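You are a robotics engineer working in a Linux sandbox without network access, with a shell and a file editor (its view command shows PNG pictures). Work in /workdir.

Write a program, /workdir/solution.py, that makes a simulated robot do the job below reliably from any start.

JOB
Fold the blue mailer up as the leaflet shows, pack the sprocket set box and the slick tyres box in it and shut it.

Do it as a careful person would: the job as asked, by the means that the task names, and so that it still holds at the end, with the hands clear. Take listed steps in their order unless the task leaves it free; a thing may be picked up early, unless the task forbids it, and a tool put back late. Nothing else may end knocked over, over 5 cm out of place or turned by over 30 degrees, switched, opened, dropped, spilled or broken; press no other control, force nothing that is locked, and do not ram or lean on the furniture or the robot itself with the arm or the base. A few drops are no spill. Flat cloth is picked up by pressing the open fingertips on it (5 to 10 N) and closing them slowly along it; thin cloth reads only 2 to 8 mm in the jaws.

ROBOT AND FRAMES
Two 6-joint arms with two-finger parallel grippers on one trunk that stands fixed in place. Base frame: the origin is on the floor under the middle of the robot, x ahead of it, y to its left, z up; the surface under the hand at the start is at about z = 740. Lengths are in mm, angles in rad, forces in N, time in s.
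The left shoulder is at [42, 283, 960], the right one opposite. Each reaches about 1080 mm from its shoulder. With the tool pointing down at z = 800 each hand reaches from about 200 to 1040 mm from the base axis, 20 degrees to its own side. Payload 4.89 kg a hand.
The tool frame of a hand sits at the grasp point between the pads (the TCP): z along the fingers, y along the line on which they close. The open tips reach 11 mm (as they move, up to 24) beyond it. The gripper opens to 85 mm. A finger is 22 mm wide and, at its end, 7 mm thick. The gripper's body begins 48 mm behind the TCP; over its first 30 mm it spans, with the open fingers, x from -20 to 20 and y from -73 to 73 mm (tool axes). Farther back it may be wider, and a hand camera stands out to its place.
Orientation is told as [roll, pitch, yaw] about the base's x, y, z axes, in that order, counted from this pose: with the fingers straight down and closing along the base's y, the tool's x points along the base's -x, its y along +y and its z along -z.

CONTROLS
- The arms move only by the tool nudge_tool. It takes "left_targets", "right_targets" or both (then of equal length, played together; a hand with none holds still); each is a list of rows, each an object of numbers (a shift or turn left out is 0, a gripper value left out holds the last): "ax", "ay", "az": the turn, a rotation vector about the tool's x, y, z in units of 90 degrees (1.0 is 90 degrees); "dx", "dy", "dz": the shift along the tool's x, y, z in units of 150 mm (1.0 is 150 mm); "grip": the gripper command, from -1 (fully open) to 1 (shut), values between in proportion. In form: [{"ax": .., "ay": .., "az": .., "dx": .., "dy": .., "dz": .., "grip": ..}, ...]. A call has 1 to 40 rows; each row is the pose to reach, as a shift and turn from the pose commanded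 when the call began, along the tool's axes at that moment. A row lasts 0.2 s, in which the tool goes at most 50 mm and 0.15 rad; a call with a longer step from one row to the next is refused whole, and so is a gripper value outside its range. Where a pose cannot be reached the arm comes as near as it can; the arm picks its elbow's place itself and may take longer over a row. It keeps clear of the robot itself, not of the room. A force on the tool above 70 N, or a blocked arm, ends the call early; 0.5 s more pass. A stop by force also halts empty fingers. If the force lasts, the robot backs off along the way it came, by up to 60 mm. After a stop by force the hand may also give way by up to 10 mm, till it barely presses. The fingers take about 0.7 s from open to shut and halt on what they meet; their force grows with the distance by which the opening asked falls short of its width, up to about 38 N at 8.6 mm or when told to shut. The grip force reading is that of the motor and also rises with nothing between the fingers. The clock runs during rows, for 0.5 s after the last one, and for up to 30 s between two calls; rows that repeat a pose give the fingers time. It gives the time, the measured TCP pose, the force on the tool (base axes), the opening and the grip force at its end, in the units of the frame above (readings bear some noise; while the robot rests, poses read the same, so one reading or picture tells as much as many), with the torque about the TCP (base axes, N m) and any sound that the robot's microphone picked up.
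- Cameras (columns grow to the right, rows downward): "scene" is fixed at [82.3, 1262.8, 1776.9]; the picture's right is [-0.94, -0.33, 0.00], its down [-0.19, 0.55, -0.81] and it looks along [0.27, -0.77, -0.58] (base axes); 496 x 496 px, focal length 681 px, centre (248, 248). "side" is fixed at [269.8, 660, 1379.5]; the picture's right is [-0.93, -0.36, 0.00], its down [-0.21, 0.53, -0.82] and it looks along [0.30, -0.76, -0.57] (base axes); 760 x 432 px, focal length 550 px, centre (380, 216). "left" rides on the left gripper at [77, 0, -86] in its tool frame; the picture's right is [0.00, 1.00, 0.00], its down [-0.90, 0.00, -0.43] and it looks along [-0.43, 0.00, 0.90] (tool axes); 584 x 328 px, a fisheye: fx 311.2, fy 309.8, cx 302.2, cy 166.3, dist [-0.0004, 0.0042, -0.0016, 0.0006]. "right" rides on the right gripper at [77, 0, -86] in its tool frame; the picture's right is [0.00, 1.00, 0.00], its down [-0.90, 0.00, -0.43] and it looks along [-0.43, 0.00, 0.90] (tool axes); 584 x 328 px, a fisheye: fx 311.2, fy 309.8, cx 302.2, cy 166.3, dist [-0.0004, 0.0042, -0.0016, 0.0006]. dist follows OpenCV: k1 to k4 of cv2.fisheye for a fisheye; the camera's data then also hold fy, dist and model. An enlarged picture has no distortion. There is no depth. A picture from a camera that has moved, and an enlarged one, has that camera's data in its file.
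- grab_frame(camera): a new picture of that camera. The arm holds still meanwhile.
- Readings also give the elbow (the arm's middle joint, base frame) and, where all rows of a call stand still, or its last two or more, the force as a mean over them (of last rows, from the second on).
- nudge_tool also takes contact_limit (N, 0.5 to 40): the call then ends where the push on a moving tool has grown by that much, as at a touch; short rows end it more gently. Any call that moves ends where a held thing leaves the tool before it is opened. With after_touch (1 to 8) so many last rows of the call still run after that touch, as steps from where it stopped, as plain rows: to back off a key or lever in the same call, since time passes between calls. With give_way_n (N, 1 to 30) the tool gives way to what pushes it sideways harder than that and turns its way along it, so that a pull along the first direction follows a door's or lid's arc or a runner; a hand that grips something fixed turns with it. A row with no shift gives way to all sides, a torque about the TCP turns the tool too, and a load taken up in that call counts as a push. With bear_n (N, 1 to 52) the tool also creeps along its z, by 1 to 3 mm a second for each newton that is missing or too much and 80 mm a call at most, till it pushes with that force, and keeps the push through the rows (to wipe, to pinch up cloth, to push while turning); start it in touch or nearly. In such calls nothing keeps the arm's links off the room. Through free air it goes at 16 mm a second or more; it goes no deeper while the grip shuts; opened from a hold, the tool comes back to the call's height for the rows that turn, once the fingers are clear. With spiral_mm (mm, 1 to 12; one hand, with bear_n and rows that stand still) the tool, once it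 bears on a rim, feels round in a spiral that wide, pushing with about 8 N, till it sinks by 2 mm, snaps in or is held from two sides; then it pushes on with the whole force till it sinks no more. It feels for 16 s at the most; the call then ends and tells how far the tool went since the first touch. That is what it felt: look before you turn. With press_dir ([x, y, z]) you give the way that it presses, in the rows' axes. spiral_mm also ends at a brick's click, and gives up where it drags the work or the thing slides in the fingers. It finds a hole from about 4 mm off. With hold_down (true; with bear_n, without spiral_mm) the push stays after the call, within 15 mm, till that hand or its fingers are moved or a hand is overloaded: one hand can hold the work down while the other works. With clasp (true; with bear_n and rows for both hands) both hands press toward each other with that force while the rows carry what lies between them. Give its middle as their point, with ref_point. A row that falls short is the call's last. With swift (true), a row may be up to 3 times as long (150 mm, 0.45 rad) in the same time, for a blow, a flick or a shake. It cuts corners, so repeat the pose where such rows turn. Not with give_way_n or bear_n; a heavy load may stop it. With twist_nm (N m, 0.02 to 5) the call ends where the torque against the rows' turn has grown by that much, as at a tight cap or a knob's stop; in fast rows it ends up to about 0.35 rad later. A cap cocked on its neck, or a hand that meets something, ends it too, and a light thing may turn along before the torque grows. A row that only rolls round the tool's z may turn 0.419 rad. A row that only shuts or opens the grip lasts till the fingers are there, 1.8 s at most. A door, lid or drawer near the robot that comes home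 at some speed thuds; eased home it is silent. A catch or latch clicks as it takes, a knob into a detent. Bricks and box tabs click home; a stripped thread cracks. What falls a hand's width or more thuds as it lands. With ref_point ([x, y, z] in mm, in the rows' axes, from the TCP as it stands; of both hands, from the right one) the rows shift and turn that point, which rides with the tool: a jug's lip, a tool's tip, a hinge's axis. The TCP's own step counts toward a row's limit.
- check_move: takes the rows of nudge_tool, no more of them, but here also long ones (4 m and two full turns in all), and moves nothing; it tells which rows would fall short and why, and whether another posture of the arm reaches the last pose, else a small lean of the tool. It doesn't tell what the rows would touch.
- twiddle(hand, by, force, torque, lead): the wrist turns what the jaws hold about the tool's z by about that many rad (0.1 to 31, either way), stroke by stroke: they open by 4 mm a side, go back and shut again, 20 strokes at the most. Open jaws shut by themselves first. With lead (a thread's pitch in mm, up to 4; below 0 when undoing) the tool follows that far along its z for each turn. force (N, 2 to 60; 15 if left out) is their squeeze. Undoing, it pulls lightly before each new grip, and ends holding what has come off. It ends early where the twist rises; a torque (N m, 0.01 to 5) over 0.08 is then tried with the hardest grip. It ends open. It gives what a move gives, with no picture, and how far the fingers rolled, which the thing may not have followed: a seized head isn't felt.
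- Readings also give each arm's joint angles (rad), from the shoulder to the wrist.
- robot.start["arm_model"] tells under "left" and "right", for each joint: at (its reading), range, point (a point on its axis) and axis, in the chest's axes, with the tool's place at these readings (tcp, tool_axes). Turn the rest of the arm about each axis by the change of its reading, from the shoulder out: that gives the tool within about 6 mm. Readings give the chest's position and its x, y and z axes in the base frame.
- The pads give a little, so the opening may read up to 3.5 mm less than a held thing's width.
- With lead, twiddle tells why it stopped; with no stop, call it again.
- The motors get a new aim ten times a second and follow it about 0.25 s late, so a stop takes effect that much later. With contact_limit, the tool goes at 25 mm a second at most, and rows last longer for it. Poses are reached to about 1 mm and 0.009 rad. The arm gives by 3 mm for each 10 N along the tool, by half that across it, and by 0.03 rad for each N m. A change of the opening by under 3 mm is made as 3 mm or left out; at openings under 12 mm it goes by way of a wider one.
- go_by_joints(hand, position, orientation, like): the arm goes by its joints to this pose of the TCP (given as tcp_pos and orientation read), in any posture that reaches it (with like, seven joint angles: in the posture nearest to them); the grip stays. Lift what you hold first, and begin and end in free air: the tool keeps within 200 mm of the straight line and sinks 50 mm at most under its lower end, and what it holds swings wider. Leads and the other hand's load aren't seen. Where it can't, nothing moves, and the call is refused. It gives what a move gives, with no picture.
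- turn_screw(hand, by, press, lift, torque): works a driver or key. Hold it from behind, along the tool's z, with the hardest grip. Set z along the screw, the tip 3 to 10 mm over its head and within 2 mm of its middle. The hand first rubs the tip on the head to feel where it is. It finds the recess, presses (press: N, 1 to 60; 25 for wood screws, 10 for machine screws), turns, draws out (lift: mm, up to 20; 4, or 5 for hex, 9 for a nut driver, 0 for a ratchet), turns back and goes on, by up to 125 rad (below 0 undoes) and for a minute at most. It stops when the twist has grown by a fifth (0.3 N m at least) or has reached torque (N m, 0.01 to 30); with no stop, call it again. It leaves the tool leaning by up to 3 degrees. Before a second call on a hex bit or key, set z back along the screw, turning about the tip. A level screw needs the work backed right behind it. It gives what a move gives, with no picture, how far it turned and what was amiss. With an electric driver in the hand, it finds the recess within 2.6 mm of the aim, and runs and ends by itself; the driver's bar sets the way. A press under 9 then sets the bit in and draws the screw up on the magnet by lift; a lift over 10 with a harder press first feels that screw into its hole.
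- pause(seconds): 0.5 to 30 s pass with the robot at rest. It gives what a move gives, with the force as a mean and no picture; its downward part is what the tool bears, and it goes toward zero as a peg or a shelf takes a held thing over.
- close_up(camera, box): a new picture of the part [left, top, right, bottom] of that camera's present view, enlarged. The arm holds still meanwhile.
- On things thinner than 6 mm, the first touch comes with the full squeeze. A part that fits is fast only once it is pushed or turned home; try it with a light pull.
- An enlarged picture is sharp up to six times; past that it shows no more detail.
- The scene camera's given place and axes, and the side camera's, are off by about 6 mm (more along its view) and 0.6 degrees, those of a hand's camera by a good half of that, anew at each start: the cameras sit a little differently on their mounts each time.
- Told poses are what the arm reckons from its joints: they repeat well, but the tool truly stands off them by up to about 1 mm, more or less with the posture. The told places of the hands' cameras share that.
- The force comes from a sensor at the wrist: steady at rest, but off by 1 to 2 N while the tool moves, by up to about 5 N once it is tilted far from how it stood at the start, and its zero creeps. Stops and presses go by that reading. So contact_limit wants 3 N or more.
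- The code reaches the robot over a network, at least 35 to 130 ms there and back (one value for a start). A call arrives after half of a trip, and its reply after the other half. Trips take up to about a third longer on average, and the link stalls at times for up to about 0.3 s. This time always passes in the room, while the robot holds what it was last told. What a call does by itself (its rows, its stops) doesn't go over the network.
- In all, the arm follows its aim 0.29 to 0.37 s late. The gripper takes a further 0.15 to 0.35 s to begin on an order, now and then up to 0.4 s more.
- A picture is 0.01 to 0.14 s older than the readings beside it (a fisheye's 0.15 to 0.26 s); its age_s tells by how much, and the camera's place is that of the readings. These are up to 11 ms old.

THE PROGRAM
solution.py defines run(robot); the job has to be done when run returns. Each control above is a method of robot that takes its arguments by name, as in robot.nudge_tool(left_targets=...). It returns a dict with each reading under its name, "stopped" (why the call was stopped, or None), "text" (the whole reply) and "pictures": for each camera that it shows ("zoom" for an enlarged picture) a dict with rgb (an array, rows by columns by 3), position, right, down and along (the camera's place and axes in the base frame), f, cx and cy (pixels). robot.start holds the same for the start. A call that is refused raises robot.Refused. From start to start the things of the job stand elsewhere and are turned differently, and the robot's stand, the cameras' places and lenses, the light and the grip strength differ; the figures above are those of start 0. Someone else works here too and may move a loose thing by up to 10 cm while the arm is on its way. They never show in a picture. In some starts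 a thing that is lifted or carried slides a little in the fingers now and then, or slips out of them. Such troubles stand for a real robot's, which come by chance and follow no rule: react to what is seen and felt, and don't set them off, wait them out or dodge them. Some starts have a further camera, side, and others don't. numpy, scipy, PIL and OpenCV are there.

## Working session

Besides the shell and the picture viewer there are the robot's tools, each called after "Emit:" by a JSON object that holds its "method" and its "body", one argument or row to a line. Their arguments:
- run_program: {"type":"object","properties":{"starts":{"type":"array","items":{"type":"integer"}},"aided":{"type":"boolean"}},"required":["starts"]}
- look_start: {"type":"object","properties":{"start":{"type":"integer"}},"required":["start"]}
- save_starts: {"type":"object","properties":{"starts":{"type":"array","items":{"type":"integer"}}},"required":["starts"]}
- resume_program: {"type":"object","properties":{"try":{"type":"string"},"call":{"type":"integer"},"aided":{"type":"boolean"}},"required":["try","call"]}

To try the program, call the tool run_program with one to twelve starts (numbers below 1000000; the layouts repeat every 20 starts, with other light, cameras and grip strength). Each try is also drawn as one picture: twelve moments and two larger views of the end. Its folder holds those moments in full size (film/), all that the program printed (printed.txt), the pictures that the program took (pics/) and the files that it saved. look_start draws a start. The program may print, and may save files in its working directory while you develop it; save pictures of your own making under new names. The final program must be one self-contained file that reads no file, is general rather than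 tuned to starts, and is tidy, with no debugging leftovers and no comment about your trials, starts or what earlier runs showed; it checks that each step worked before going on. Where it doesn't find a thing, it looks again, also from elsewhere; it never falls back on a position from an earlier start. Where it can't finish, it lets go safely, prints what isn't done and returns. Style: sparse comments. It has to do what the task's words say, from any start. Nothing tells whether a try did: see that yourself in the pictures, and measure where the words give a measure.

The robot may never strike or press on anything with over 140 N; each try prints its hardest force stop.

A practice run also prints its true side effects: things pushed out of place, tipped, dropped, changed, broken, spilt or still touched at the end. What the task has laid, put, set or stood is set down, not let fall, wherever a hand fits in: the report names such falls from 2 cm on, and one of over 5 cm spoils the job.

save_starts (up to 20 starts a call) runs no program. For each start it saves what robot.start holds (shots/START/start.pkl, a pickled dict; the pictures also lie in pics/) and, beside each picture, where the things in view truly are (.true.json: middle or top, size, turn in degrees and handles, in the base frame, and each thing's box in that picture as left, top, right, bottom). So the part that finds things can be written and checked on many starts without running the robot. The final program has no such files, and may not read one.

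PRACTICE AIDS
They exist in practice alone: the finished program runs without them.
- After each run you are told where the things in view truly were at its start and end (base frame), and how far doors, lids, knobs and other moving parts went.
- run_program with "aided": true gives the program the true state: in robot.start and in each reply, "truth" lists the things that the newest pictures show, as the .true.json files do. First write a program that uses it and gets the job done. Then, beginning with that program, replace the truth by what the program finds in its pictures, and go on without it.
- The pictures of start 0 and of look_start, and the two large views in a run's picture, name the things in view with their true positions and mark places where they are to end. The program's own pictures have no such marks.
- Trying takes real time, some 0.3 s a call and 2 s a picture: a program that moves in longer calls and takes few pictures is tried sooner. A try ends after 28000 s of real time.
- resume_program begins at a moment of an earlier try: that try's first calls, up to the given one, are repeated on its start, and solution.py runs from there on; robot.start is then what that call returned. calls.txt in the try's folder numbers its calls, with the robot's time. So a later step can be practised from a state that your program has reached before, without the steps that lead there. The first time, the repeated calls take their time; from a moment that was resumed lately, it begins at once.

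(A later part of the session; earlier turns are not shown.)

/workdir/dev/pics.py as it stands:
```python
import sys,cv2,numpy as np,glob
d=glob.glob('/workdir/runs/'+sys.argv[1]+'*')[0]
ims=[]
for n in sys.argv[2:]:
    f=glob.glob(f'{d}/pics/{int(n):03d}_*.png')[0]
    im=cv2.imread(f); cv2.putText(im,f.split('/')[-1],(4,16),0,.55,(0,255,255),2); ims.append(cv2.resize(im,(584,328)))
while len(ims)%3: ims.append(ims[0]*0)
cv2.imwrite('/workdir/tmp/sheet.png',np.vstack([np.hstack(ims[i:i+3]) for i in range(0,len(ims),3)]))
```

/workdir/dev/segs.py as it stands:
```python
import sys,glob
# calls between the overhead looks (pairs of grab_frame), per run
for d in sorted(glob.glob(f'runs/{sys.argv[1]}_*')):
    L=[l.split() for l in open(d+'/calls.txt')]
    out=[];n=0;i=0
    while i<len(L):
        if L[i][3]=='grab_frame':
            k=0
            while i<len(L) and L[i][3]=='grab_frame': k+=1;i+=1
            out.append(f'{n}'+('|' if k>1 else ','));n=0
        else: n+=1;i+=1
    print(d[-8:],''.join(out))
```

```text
truly, at the start (base frame, mm): blue mailer middle [533.0, -76.0, 741.0], turned -116.0 degrees; sprocket set box middle [668.0, 299.0, 749.0], turned 177.0 degrees; blue mailer inside top [537.0, -78.0, 743.0], turned -116.0 degrees; slick tyres box middle [655.0, -363.0, 749.0], turned -95.0 degrees; blue mailer left inner wall middle [612.0, 90.0, 741.0], turned to -0.0 degrees (shut 90.0, open 0.0); blue mailer left wall top middle [598.0, 59.0, 741.0], turned to -0.0 degrees (shut 90.0, open 0.0); blue mailer left front ear middle [504.0, 52.0, 741.0], turned to -0.0 degrees (shut 90.0, open 0.0); blue mailer left outer wall middle [583.0, 28.0, 741.0], turned to -0.0 degrees (shut 90.0, open 0.0); blue mailer right lid wing middle [640.0,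 -233.0, 741.0], turned to 0.0 degrees (shut 90.0, open 0.0); blue mailer left back ear middle [651.0, -19.0, 741.0], turned to 0.0 degrees (shut 90.0, open 0.0); blue mailer front wall middle [458.0, -40.0, 741.0], turned to 0.0 degrees (shut 90.0, open 0.0); blue mailer right back ear middle [562.0, -204.0, 741.0], turned to 0.0 degrees (shut 90.0, open 0.0); blue mailer right inner wall middle [453.0, -242.0, 741.0], turned to -0.0 degrees (shut 90.0, open 0.0); blue mailer right wall top middle [468.0, -211.0, 741.0], turned to -0.0 degrees (shut 90.0, open 0.0); blue mailer right outer wall middle [483.0, -180.0, 741.0], turned to -0.0 degrees (shut 90.0, open 0.0); blue mailer back wall middle [608.0, -112.0, 741.0], turned to -0.0 degrees (shut 90.0, open 0.0)
truly, at the end (base frame, mm): blue mailer middle [526.0, -1.0, 741.0], turned -93.0 degrees; sprocket set box middle [535.0, -35.0, 752.0], turned 177.0 degrees; blue mailer inside top [530.0, -1.0, 743.0], turned -93.0 degrees; slick tyres box middle [535.0, 35.0, 752.0], turned 179.0 degrees; blue mailer right wall top middle [523.0, -81.0, 804.0], turned to 93.7 degrees (shut 90.0, open 0.0); blue mailer left wall top middle [530.0, 79.0, 804.0], turned to 94.0 degrees (shut 90.0, open 0.0); blue mailer right back ear middle [551.0, -82.0, 771.0], turned to 89.5 degrees (shut 90.0, open 0.0); blue mailer right outer wall middle [523.0, -84.0, 773.0], turned to 89.6 degrees (shut 90.0, open 0.0); blue mailer right lid wing middle [525.0, -72.0, 779.0], turned to 93.7 degrees (shut 90.0, open 0.0); blue mailer left outer wall middle [530.0, 82.0, 773.0], turned to 89.6 degrees (shut 90.0, open 0.0); blue mailer left back ear middle [558.0, 78.0, 771.0], turned to 89.5 degrees (shut 90.0, open 0.0); blue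 mailer right inner wall middle [523.0, -77.0, 773.0], turned to 85.7 degrees (shut 90.0, open 0.0); blue mailer left lid wing middle [531.0, 70.0, 779.0], turned to 92.7 degrees (shut 90.0, open 0.0); blue mailer left inner wall middle [530.0, 75.0, 773.0], turned to 85.4 degrees (shut 90.0, open 0.0); blue mailer right front ear middle [494.0, -80.0, 772.0], turned to 89.4 degrees (shut 90.0, open 0.0); blue mailer left front ear middle [501.0, 80.0, 772.0], turned to 89.5 degrees (shut 90.0, open 0.0)
truly, parts that move: blue mailer left inner wall turns from 90 (shut) to 0 (open) degrees: -0 at the start, -0 to 102.4 on the way, 85.4 at the end; blue mailer left wall top turns from 90 (shut) to 0 (open) degrees: -0 at the start, -1.6 to 97.5 on the way, 94 at the end; blue mailer left front ear turns from 90 (shut) to 0 (open) degrees: -0 at the start, -35 to 156.5 on the way, 89.5 at the end; blue mailer left outer wall turns from 90 (shut) to 0 (open) degrees: -0 at the start, -0.1 to 90.4 on the way, 89.6 at the end; blue mailer right lid wing turns from 90 (shut) to 0 (open) degrees: 0 at the start, -0.3 to 161.6 on the way, 93.7 at the end; blue mailer left back ear turns from 90 (shut) to 0 (open) degrees: 0 at the start, -17.9 to 159.3 on the way, 89.5 at the end; blue mailer front wall turns from 90 (shut) to 0 (open) degrees: 0 at the start, 0 to 148.8 on the way, 89.2 at the end; blue mailer right back ear turns from 90 (shut) to 0 (open) degrees: 0 at the start, -17.9 to 152.6 on the way, 89.5 at the end
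The mailer is folded, packed and shut.

start 171085: the program ran to its end; ended at 530 s after 255 calls; force stops 0; side effects: none; picture: runs/060_start171085/film.png
truly, at the start (base frame, mm): blue mailer middle [534.0, 90.0, 741.0], turned -112.0 degrees; sprocket set box middle [636.0, 382.0, 749.0], turned -43.0 degrees; blue mailer inside top [538.0, 89.0, 743.0], turned -112.0 degrees; slick tyres box middle [626.0, -325.0, 749.0], turned 13.0 degrees; blue mailer right lid wing middle [650.0, -60.0, 741.0], turned to 0.0 degrees (shut 90.0, open 0.0); blue mailer right back ear middle [571.0, -36.0, 741.0], turned to 0.0 degrees (shut 90.0, open 0.0); blue mailer tuck flap middle [758.0, -1.0, 741.0], turned to -0.0 degrees (shut 90.0, open 0.0); blue mailer lid middle [686.0, 28.0, 741.0], turned to -0.0 degrees (shut 90.0, open 0.0); blue mailer left inner wall middle [603.0, 260.0, 741.0], turned to -0.0 degrees (shut 90.0, open 0.0); blue mailer back wall middle [611.0, 59.0, 741.0], turned to -0.0 degrees (shut 90.0, open 0.0); blue mailer left wall top middle [591.0, 229.0, 741.0], turned to -0.0 degrees (shut 90.0, open 0.0); blue mailer right wall top middle [478.0, -49.0, 741.0], turned to -0.0 degrees (shut 90.0, open 0.0); blue mailer right inner wall middle [465.0, -80.0, 741.0], turned to -0.0 degrees (shut 90.0, open 0.0); blue mailer right outer wall middle [491.0, -16.0, 741.0], turned to -0.0 degrees (shut 90.0, open 0.0); blue mailer left outer wall middle [577.0, 197.0, 741.0], turned to -0.0 degrees (shut 90.0, open 0.0); blue mailer left front ear middle [497.0, 216.0, 741.0], turned to -0.0 degrees (shut 90.0, open 0.0)
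truly, at the end (base frame, mm): blue mailer middle [527.0, 0.0, 741.0], turned -91.0 degrees; sprocket set box middle [537.0, -36.0, 752.0], turned 0.0 degrees; blue mailer inside top [531.0, 0.0, 743.0], turned -91.0 degrees; slick tyres box middle [534.0, 34.0, 752.0], turned 1.0 degrees; blue mailer right wall top middle [526.0, -80.0, 804.0], turned to 93.5 degrees (shut 90.0, open 0.0); blue mailer left wall top middle [528.0, 80.0, 804.0], turned to 93.8 degrees (shut 90.0, open 0.0); blue mailer right back ear middle [554.0, -81.0, 771.0], turned to 89.5 degrees (shut 90.0, open 0.0); blue mailer right outer wall middle [526.0, -84.0, 773.0], turned to 89.6 degrees (shut 90.0, open 0.0); blue mailer right lid wing middle [528.0, -71.0, 779.0], turned to 93.2 degrees (shut 90.0, open 0.0); blue mailer left back ear middle [556.0, 80.0, 771.0], turned to 89.5 degrees (shut 90.0, open 0.0); blue mailer left outer wall middle [528.0, 83.0, 773.0], turned to 89.6 degrees (shut 90.0, open 0.0); blue mailer left lid wing middle [529.0, 71.0, 779.0], turned to 93.2 degrees (shut 90.0, open 0.0); blue mailer right inner wall middle [526.0, -77.0, 773.0], turned to 85.8 degrees (shut 90.0, open 0.0); blue mailer left inner wall middle [528.0, 76.0, 773.0], turned to 85.6 degrees (shut 90.0, open 0.0); blue mailer right front ear middle [497.0, -80.0, 772.0], turned to 89.4 degrees (shut 90.0, open 0.0); blue mailer left front ear middle [499.0, 80.0, 772.0], turned to 89.6 degrees (shut 90.0, open 0.0)
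truly, parts that move: blue mailer right lid wing turns from 90 (shut) to 0 (open) degrees: 0 at the start, -0.5 to 160.7 on the way, 93.2 at the end; blue mailer right back ear turns from 90 (shut) to 0 (open) degrees: 0 at the start, -18.3 to 152.4 on the way, 89.5 at the end; blue mailer tuck flap turns from 90 (shut) to 0 (open) degrees: -0 at the start, -0 to 122 on the way, 88.2 at the end; blue mailer lid turns from 90 (shut) to 0 (open) degrees: -0 at the start, -4.9 to 91.5 on the way, 91.4 at the end; blue mailer left inner wall turns from 90 (shut) to 0 (open) degrees: -0 at the start, -0 to 108.6 on the way, 85.6 at the end; blue mailer back wall turns from 90 (shut) to 0 (open) degrees: -0 at the start, -0 to 144.6 on the way, 89.4 at the end; blue mailer left wall top turns from 90 (shut) to 0 (open) degrees: -0 at the start, -1.4 to 97.6 on the way, 93.8 at the end; blue mailer right wall top turns from 90 (shut) to 0 (open) degrees: -0 at the start, -0 to 98.6 on the way, 93.5 at the end
The mailer is folded, packed and shut.

start 171212: the program ran to its end; ended at 544 s after 259 calls; force stops 0; side effects: none; picture: runs/060_start171212/film.png
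truly, at the start (base frame, mm): blue mailer middle [386.0, 12.0, 741.0], turned -40.0 degrees; sprocket set box middle [469.0, 325.0, 749.0], turned -51.0 degrees; blue mailer inside top [389.0, 15.0, 743.0], turned -40.0 degrees; slick tyres box middle [455.0, -304.0, 749.0], turned 134.0 degrees; blue mailer right inner wall middle [527.0, -106.0, 741.0], turned to -0.0 degrees (shut 90.0, open 0.0); blue mailer right wall top middle [501.0, -84.0, 741.0], turned to -0.0 degrees (shut 90.0, open 0.0); blue mailer right outer wall middle [475.0, -62.0, 741.0], turned to -0.0 degrees (shut 90.0, open 0.0); blue mailer right front ear middle [413.0, -117.0, 741.0], turned to -0.0 degrees (shut 90.0, open 0.0); blue mailer tuck flap middle [542.0, 198.0, 741.0], turned to -0.0 degrees (shut 90.0, open 0.0); blue mailer right back ear middle [517.0, 9.0, 741.0], turned to 0.0 degrees (shut 90.0, open 0.0); blue mailer left lid wing middle [419.0, 199.0, 741.0], turned to 0.0 degrees (shut 90.0, open 0.0); blue mailer lid middle [492.0, 138.0, 741.0], turned to -0.0 degrees (shut 90.0, open 0.0); blue mailer front wall middle [333.0, -52.0, 741.0], turned to 0.0 degrees (shut 90.0, open 0.0); blue mailer right lid wing middle [565.0, 77.0, 741.0], turned to 0.0 degrees (shut 90.0, open 0.0); blue mailer back wall middle [440.0, 76.0, 741.0], turned to -0.0 degrees (shut 90.0, open 0.0); blue mailer left back ear middle [360.0, 140.0, 741.0], turned to 0.0 degrees (shut 90.0, open 0.0)
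truly, at the end (base frame, mm): blue mailer middle [417.0, 22.0, 741.0], turned -88.0 degrees; sprocket set box middle [429.0, -13.0, 752.0], turned 3.0 degrees; blue mailer inside top [421.0, 22.0, 743.0], turned -88.0 degrees; slick tyres box middle [423.0, 57.0, 752.0], turned -176.0 degrees; blue mailer right wall top middle [421.0, -58.0, 804.0], turned to 93.5 degrees (shut 90.0, open 0.0); blue mailer left wall top middle [414.0, 102.0, 804.0], turned to 93.4 degrees (shut 90.0, open 0.0); blue mailer left back ear middle [442.0, 103.0, 771.0], turned to 89.5 degrees (shut 90.0, open 0.0); blue mailer right outer wall middle [421.0, -61.0, 773.0], turned to 89.6 degrees (shut 90.0, open 0.0); blue mailer right back ear middle [449.0, -57.0, 771.0], turned to 89.5 degrees (shut 90.0, open 0.0); blue mailer left outer wall middle [414.0, 106.0, 773.0], turned to 89.6 degrees (shut 90.0, open 0.0); blue mailer right lid wing middle [422.0, -48.0, 779.0], turned to 93.5 degrees (shut 90.0, open 0.0); blue mailer left lid wing middle [416.0, 93.0, 779.0], turned to 93.5 degrees (shut 90.0, open 0.0); blue mailer right inner wall middle [421.0, -54.0, 773.0], turned to 85.8 degrees (shut 90.0, open 0.0); blue mailer left inner wall middle [414.0, 98.0, 773.0], turned to 86.0 degrees (shut 90.0, open 0.0); blue mailer right front ear middle [392.0, -59.0, 772.0], turned to 89.4 degrees (shut 90.0, open 0.0); blue mailer left front ear middle [385.0, 101.0, 772.0], turned to 89.4 degrees (shut 90.0, open 0.0)
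truly, parts that move: blue mailer right inner wall turns from 90 (shut) to 0 (open) degrees: -0 at the start, -0 to 109.9 on the way, 85.8 at the end; blue mailer right wall top turns from 90 (shut) to 0 (open) degrees: -0 at the start, -1.1 to 97.7 on the way, 93.5 at the end; blue mailer right outer wall turns from 90 (shut) to 0 (open) degrees: -0 at the start, -0.3 to 90.4 on the way, 89.6 at the end; blue mailer right front ear turns from 90 (shut) to 0 (open) degrees: -0 at the start, -36.7 to 155.5 on the way, 89.4 at the end; blue mailer tuck flap turns from 90 (shut) to 0 (open) degrees: -0 at the start, -0 to 123.7 on the way, 88.2 at the end; blue mailer right back ear turns from 90 (shut) to 0 (open) degrees: 0 at the start, -18.3 to 161.6 on the way, 89.5 at the end; blue mailer left lid wing turns from 90 (shut) to 0 (open) degrees: 0 at the start, -0.3 to 161.9 on the way, 93.5 at the end; blue mailer lid turns from 90 (shut) to 0 (open) degrees: -0 at the start, -4.9 to 91.5 on the way, 91.4 at the end
The mailer is folded, packed and shut.

start 171336: the program ran to its end; ended at 570 s after 261 calls; force stops 0; side effects: none; picture: runs/060_start171336/film.png
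truly, at the start (base frame, mm): blue mailer middle [510.0, -154.0, 741.0], turned -76.0 degrees; sprocket set box middle [642.0, 159.0, 749.0], turned -155.0 degrees; blue mailer inside top [514.0, -153.0, 743.0], turned -76.0 degrees; slick tyres box middle [620.0, -434.0, 749.0], turned 158.0 degrees; blue mailer left back ear middle [565.0, -35.0, 741.0], turned to 0.0 degrees (shut 90.0, open 0.0); blue mailer left inner wall middle [467.0, 25.0, 741.0], turned to -0.0 degrees (shut 90.0, open 0.0); blue mailer left wall top middle [475.0, -8.0, 741.0], turned to -0.0 degrees (shut 90.0, open 0.0); blue mailer left lid wing middle [648.0, -23.0, 741.0], turned to 0.0 degrees (shut 90.0, open 0.0); blue mailer left outer wall middle [483.0, -42.0, 741.0], turned to -0.0 degrees (shut 90.0, open 0.0); blue mailer back wall middle [591.0, -135.0, 741.0], turned to -0.0 degrees (shut 90.0, open 0.0); blue mailer right inner wall middle [553.0, -333.0, 741.0], turned to -0.0 degrees (shut 90.0, open 0.0); blue mailer lid middle [670.0, -116.0, 741.0], turned to -0.0 degrees (shut 90.0, open 0.0); blue mailer left front ear middle [407.0, -73.0, 741.0], turned to -0.0 degrees (shut 90.0, open 0.0); blue mailer right wall top middle [545.0, -300.0, 741.0], turned to -0.0 degrees (shut 90.0, open 0.0); blue mailer right back ear middle [613.0, -235.0, 741.0], turned to 0.0 degrees (shut 90.0, open 0.0); blue mailer right outer wall middle [537.0, -266.0, 741.0], turned to -0.0 degrees (shut 90.0, open 0.0)
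truly, at the end (base frame, mm): blue mailer middle [496.0, -131.0, 741.0], turned -89.0 degrees; sprocket set box middle [507.0, -168.0, 752.0], turned -179.0 degrees; blue mailer inside top [500.0, -131.0, 743.0], turned -89.0 degrees; slick tyres box middle [503.0, -97.0, 752.0], turned -178.0 degrees; blue mailer right wall top middle [498.0, -212.0, 804.0], turned to 94.0 degrees (shut 90.0, open 0.0); blue mailer left wall top middle [495.0, -51.0, 804.0], turned to 92.5 degrees (shut 90.0, open 0.0); blue mailer right back ear middle [526.0, -211.0, 771.0], turned to 89.9 degrees (shut 90.0, open 0.0); blue mailer left back ear middle [523.0, -51.0, 771.0], turned to 89.5 degrees (shut 90.0, open 0.0); blue mailer right outer wall middle [498.0, -215.0, 773.0], turned to 89.6 degrees (shut 90.0, open 0.0); blue mailer left outer wall middle [495.0, -48.0, 773.0], turned to 89.6 degrees (shut 90.0, open 0.0); blue mailer right lid wing middle [499.0, -202.0, 779.0], turned to 93.3 degrees (shut 90.0, open 0.0); blue mailer left lid wing middle [497.0, -61.0, 779.0], turned to 93.2 degrees (shut 90.0, open 0.0); blue mailer right inner wall middle [497.0, -208.0, 773.0], turned to 85.4 degrees (shut 90.0, open 0.0); blue mailer left inner wall middle [495.0, -55.0, 774.0], turned to 86.8 degrees (shut 90.0, open 0.0); blue mailer right front ear middle [468.0, -212.0, 772.0], turned to 89.7 degrees (shut 90.0, open 0.0); blue mailer left front ear middle [466.0, -52.0, 772.0], turned to 89.4 degrees (shut 90.0, open 0.0)
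truly, parts that move: blue mailer left back ear turns from 90 (shut) to 0 (open) degrees: 0 at the start, -17.8 to 151.3 on the way, 89.5 at the end; blue mailer left inner wall turns from 90 (shut) to 0 (open) degrees: -0 at the start, -0 to 109.4 on the way, 86.8 at the end; blue mailer left wall top turns from 90 (shut) to 0 (open) degrees: -0 at the start, -0 to 98.5 on the way, 92.5 at the end; blue mailer left lid wing turns from 90 (shut) to 0 (open) degrees: 0 at the start, -0.1 to 160.5 on the way, 93.2 at the end; blue mailer left outer wall turns from 90 (shut) to 0 (open) degrees: -0 at the start, -0 to 90.4 on the way, 89.6 at the end; blue mailer back wall turns from 90 (shut) to 0 (open) degrees: -0 at the start, -0 to 144.4 on the way, 89.4 at the end; blue mailer right inner wall turns from 90 (shut) to 0 (open) degrees: -0 at the start, -0 to 109.8 on the way, 85.4 at the end; blue mailer lid turns from 90 (shut) to 0 (open) degrees: -0 at the start, -4.8 to 91.5 on the way, 91.4 at the end
The mailer is folded, packed and shut.
```

```bash
cd /workdir; python3 dev/segs.py 060; python3 - <<'E'
import cv2,glob,json,numpy as np
rows=[]
for d in sorted(glob.glob('/workdir/runs/060_*')):
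    L=sorted(glob.glob(d+'/pics/*_left.png')); R=sorted(glob.glob(d+'/pics/*_right.png'))
    pair=[]
    n=lambda f:int(f.split('/')[-1][:3])
    both=[(l,r) for l in L for r in R if n(r)==n(l)+1]
    for f in (both[-4][0],both[-1][0]):
        im=cv2.imread(f)[20:200,170:410]; im=cv2.resize(im,(280,210),interpolation=cv2.INTER_CUBIC)
        cv2.putText(im,d[-6:]+' '+f.split('/')[-1][:-4],(4,14),0,.5,(0,255,255),2); pair.append(im)
    rows.append(np.hstack(pair))
cv2.imwrite('/workdir/tmp/sheet2.png',np.vstack([np.hstack(rows[i:i+3]) for i in range(0,12,3)]))
E
ls runs/060_start170607/pics | grep png | tail -22 | tr '\n' ' '; cmp solution.py dev/final_059.py && echo same
```

```text
rt170001 1|1|1|2|15|1,9|1,29|1,16|1,16|1,23|1,24|3,4,6|3,4,6|1,15|1,11|1,13|
rt170122 1|1|1|2|15|1,9|1,29|1,16|1,16|1,23|1,23|3,4,6|3,4,6|1,15|1,11|1,13|
rt170243 1|1|1|2|15|1,9|1,29|1,16|1,16|1,23|1,23|3,4,6|3,4,6|1,15|1,11|1,13|
rt170364 1|1|2|15|1,9|1,29|1,16|1,16|1,24|1,24|1|1|3,4,6|3,4,6|1,15|1,10|1,13|
rt170486 1|1|1|2|15|1,9|1,29|1,16|1,16|1,23|1,23|3,4,6|3,4,6|1,15|1,11|1,13|
rt170607 1|1|1|2|15|1,9|1,29|1,16|1,16|1,23|1,23|3,5|3,4,6|3,4,6|1,16|1,11|1,13|
rt170729 1|1|1|2|15|1,9|1,29|1,16|1,16|1,23|1,23|3,4,6|3,4,6|1,15|1,11|1,13|
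rt170850 1|1|1|2|15|1,9|1,29|1,16|1,16|1,23|1,23|3,4,6|3,4,6|1,15|1,11|1,13|
rt170968 1|1|1|2|15|1,9|1,29|1,16|1,16|1,23|1,23|3,4,6|3,4,6|1,15|1,11|1,14|
rt171085 1|1|1|2|15|1,9|1,29|1,16|1,16|1,23|1,23|3,4,6|3,4,6|1,15|1,11|1,13|
rt171212 1|1|1|2|15|1,9|1,29|1,16|1,16|1,23|1,23|3,4,6|3,1,1,4,6|1,15|1,11|1,13|
rt171336 1|1|1|2|15|1,9|1,29|1,16|1,16|1,23|1,23|1|1|3,4,6|3,4,6|1,15|1,11|1,13|
205_left.png 206_right.png 210_left.png 217_left.png 218_right.png 222_left.png 227_right.png 235_left.png 236_right.png 240_right.png 246_left.png 253_left.png 254_right.png 257_right.png 275_left.png 276_right.png 278_left.png 291_left.png 292_right.png 294_left.png 310_left.png 311_right.png same
```

View /workdir/tmp/sheet2.png

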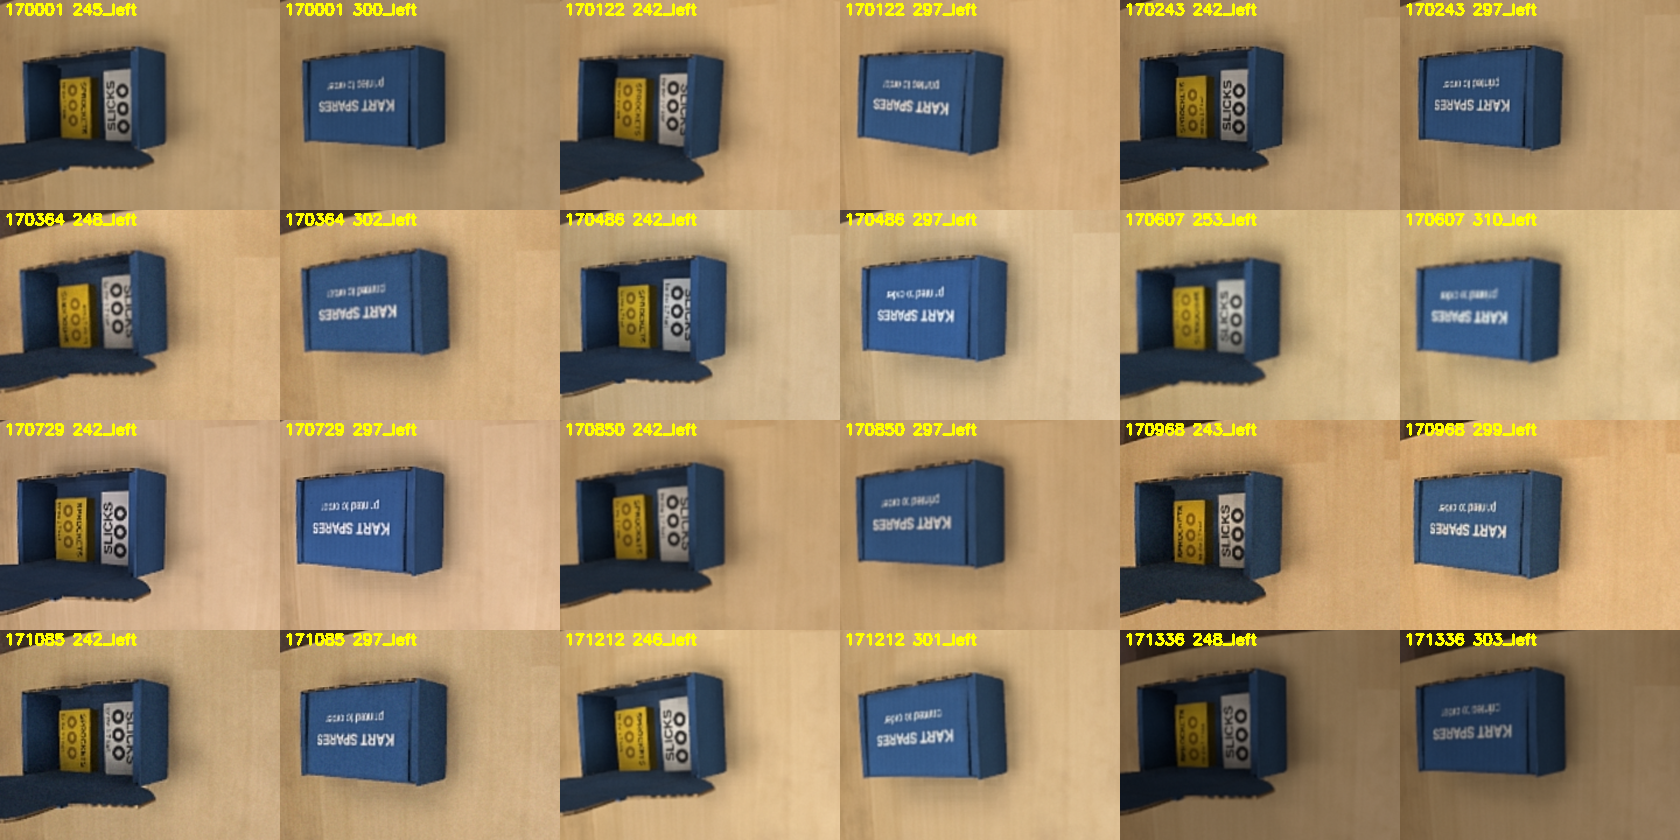

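```bash
cd /workdir; sed -n '/^def pick/,/^def release/p' solution.py | head -50; python3 dev/pics.py 060_start170607 205 210 217 222 235 253; grep -n "" runs/060_start170607/calls.txt | sed -n '176,196p' | cut -c1-80 | tr '\n' ';'
```

```text
def pick(a, name, tilt):
    """Grips a box across its width, after a look from close by; gives the side of the hand."""
    width, s = BOXES[name][1][1], box_side(a, name)
    h, along = hand(s), a.beside(a.boxes[name])[1]
    a.go(h, grasp(a, name, tilt, 135, along))
    for _ in range(4):
        known = a.boxes[name]
        a.go(h, grasp(a, name, tilt, 55, along), dwell=.4)
        score, pose = fit_box(a.views(a.pictures(h), known), name, known, 120)
        if score < .6:
            raise Trouble(f'the {name} is not where it was seen')
        a.boxes[name] = pose
        if crowding(a, name) > 0:
            raise Trouble(f'the {name} lies too near the mailer')
        if np.abs(pose - known).max() < 8:
            break
    a.go(h, grasp(a, name, tilt, 24, along), step=20)
    if a.go(h, grasp(a, name, tilt, 0, along), step=5, contact_limit=8):
        raise Trouble(f'the fingers met something beside the {name}')
    a.go(h, (None, None, grip(width - 9)), dwell=1)
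    a.expect_gap(h, width, name)
    return s


def lower(a, h, tip):
    """Lowers the held box till it touches, twice if that comes early; gives how far above the tip's place that is."""
    for newton in (4, 6):
        a.go(h, (tip - W * 5,), step=5, contact_limit=newton, carrying=True)
        if a.at(h)[2] - tip[2] < 6:
            break
    return a.at(h)[2] - tip[2]


def release(a, h, width):
176:176 388.8 s nudge_tool;177:177 391.1 s nudge_tool;178:178 394.5 s nudge_tool;179:179 397.2 s nudge_tool;180:180 397.2 s grab_frame;181:181 397.3 s grab_frame;182:182 398.4 s check_move;183:183 400.8 s nudge_tool;184:184 402.3 s nudge_tool;185:185 402.3 s grab_frame;186:186 403.5 s nudge_tool;187:187 405.2 s nudge_tool;188:188 407.6 s nudge_tool;189:189 410.0 s nudge_tool;190:190 410.0 s grab_frame;191:191 413.3 s nudge_tool;192:192 418.0 s nudge_tool;193:193 419.4 s nudge_tool;194:194 421.3 s nudge_tool;195:195 423.0 s nudge_tool;196:196 425.5 s nudge_tool;
```

View /workdir/tmp/sheet.png

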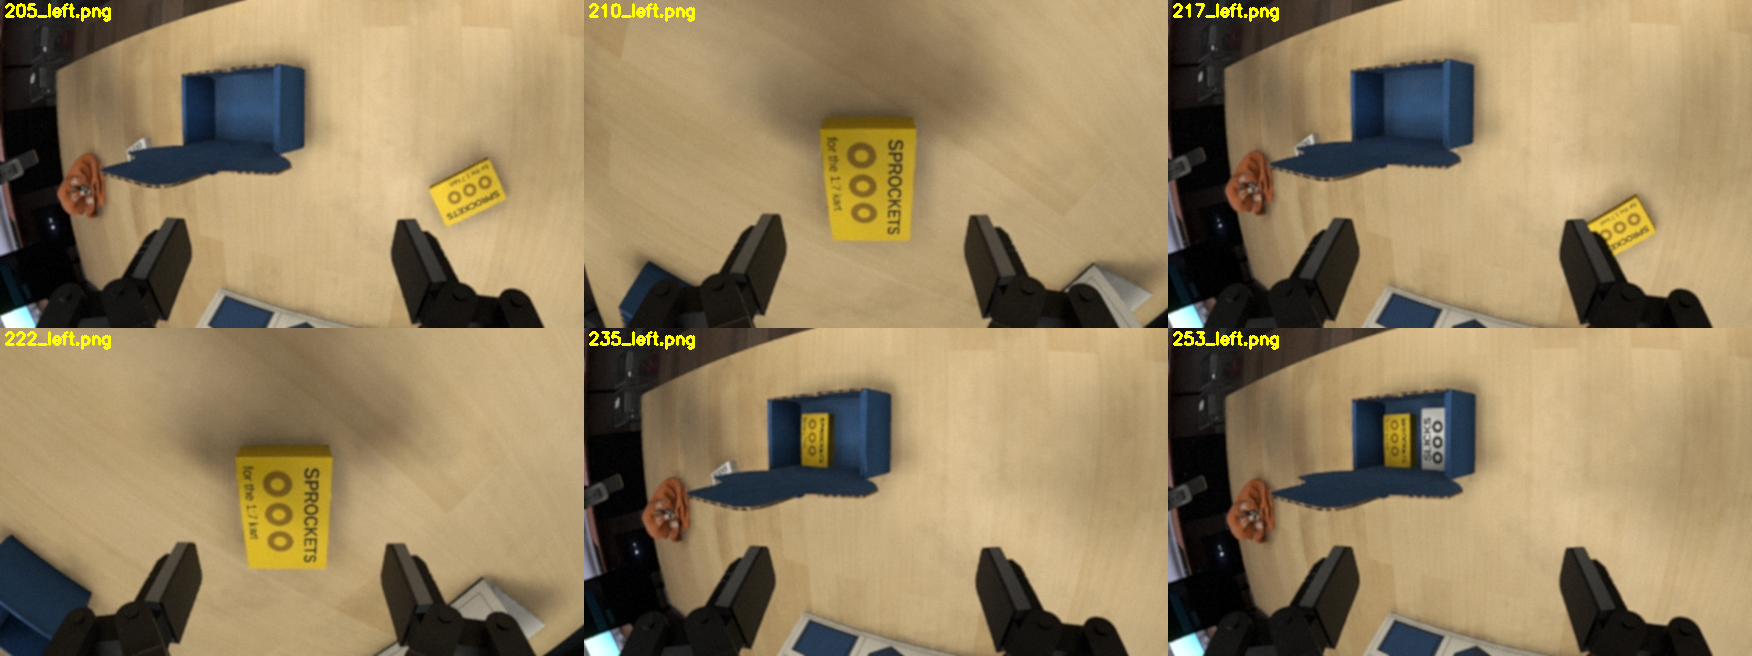

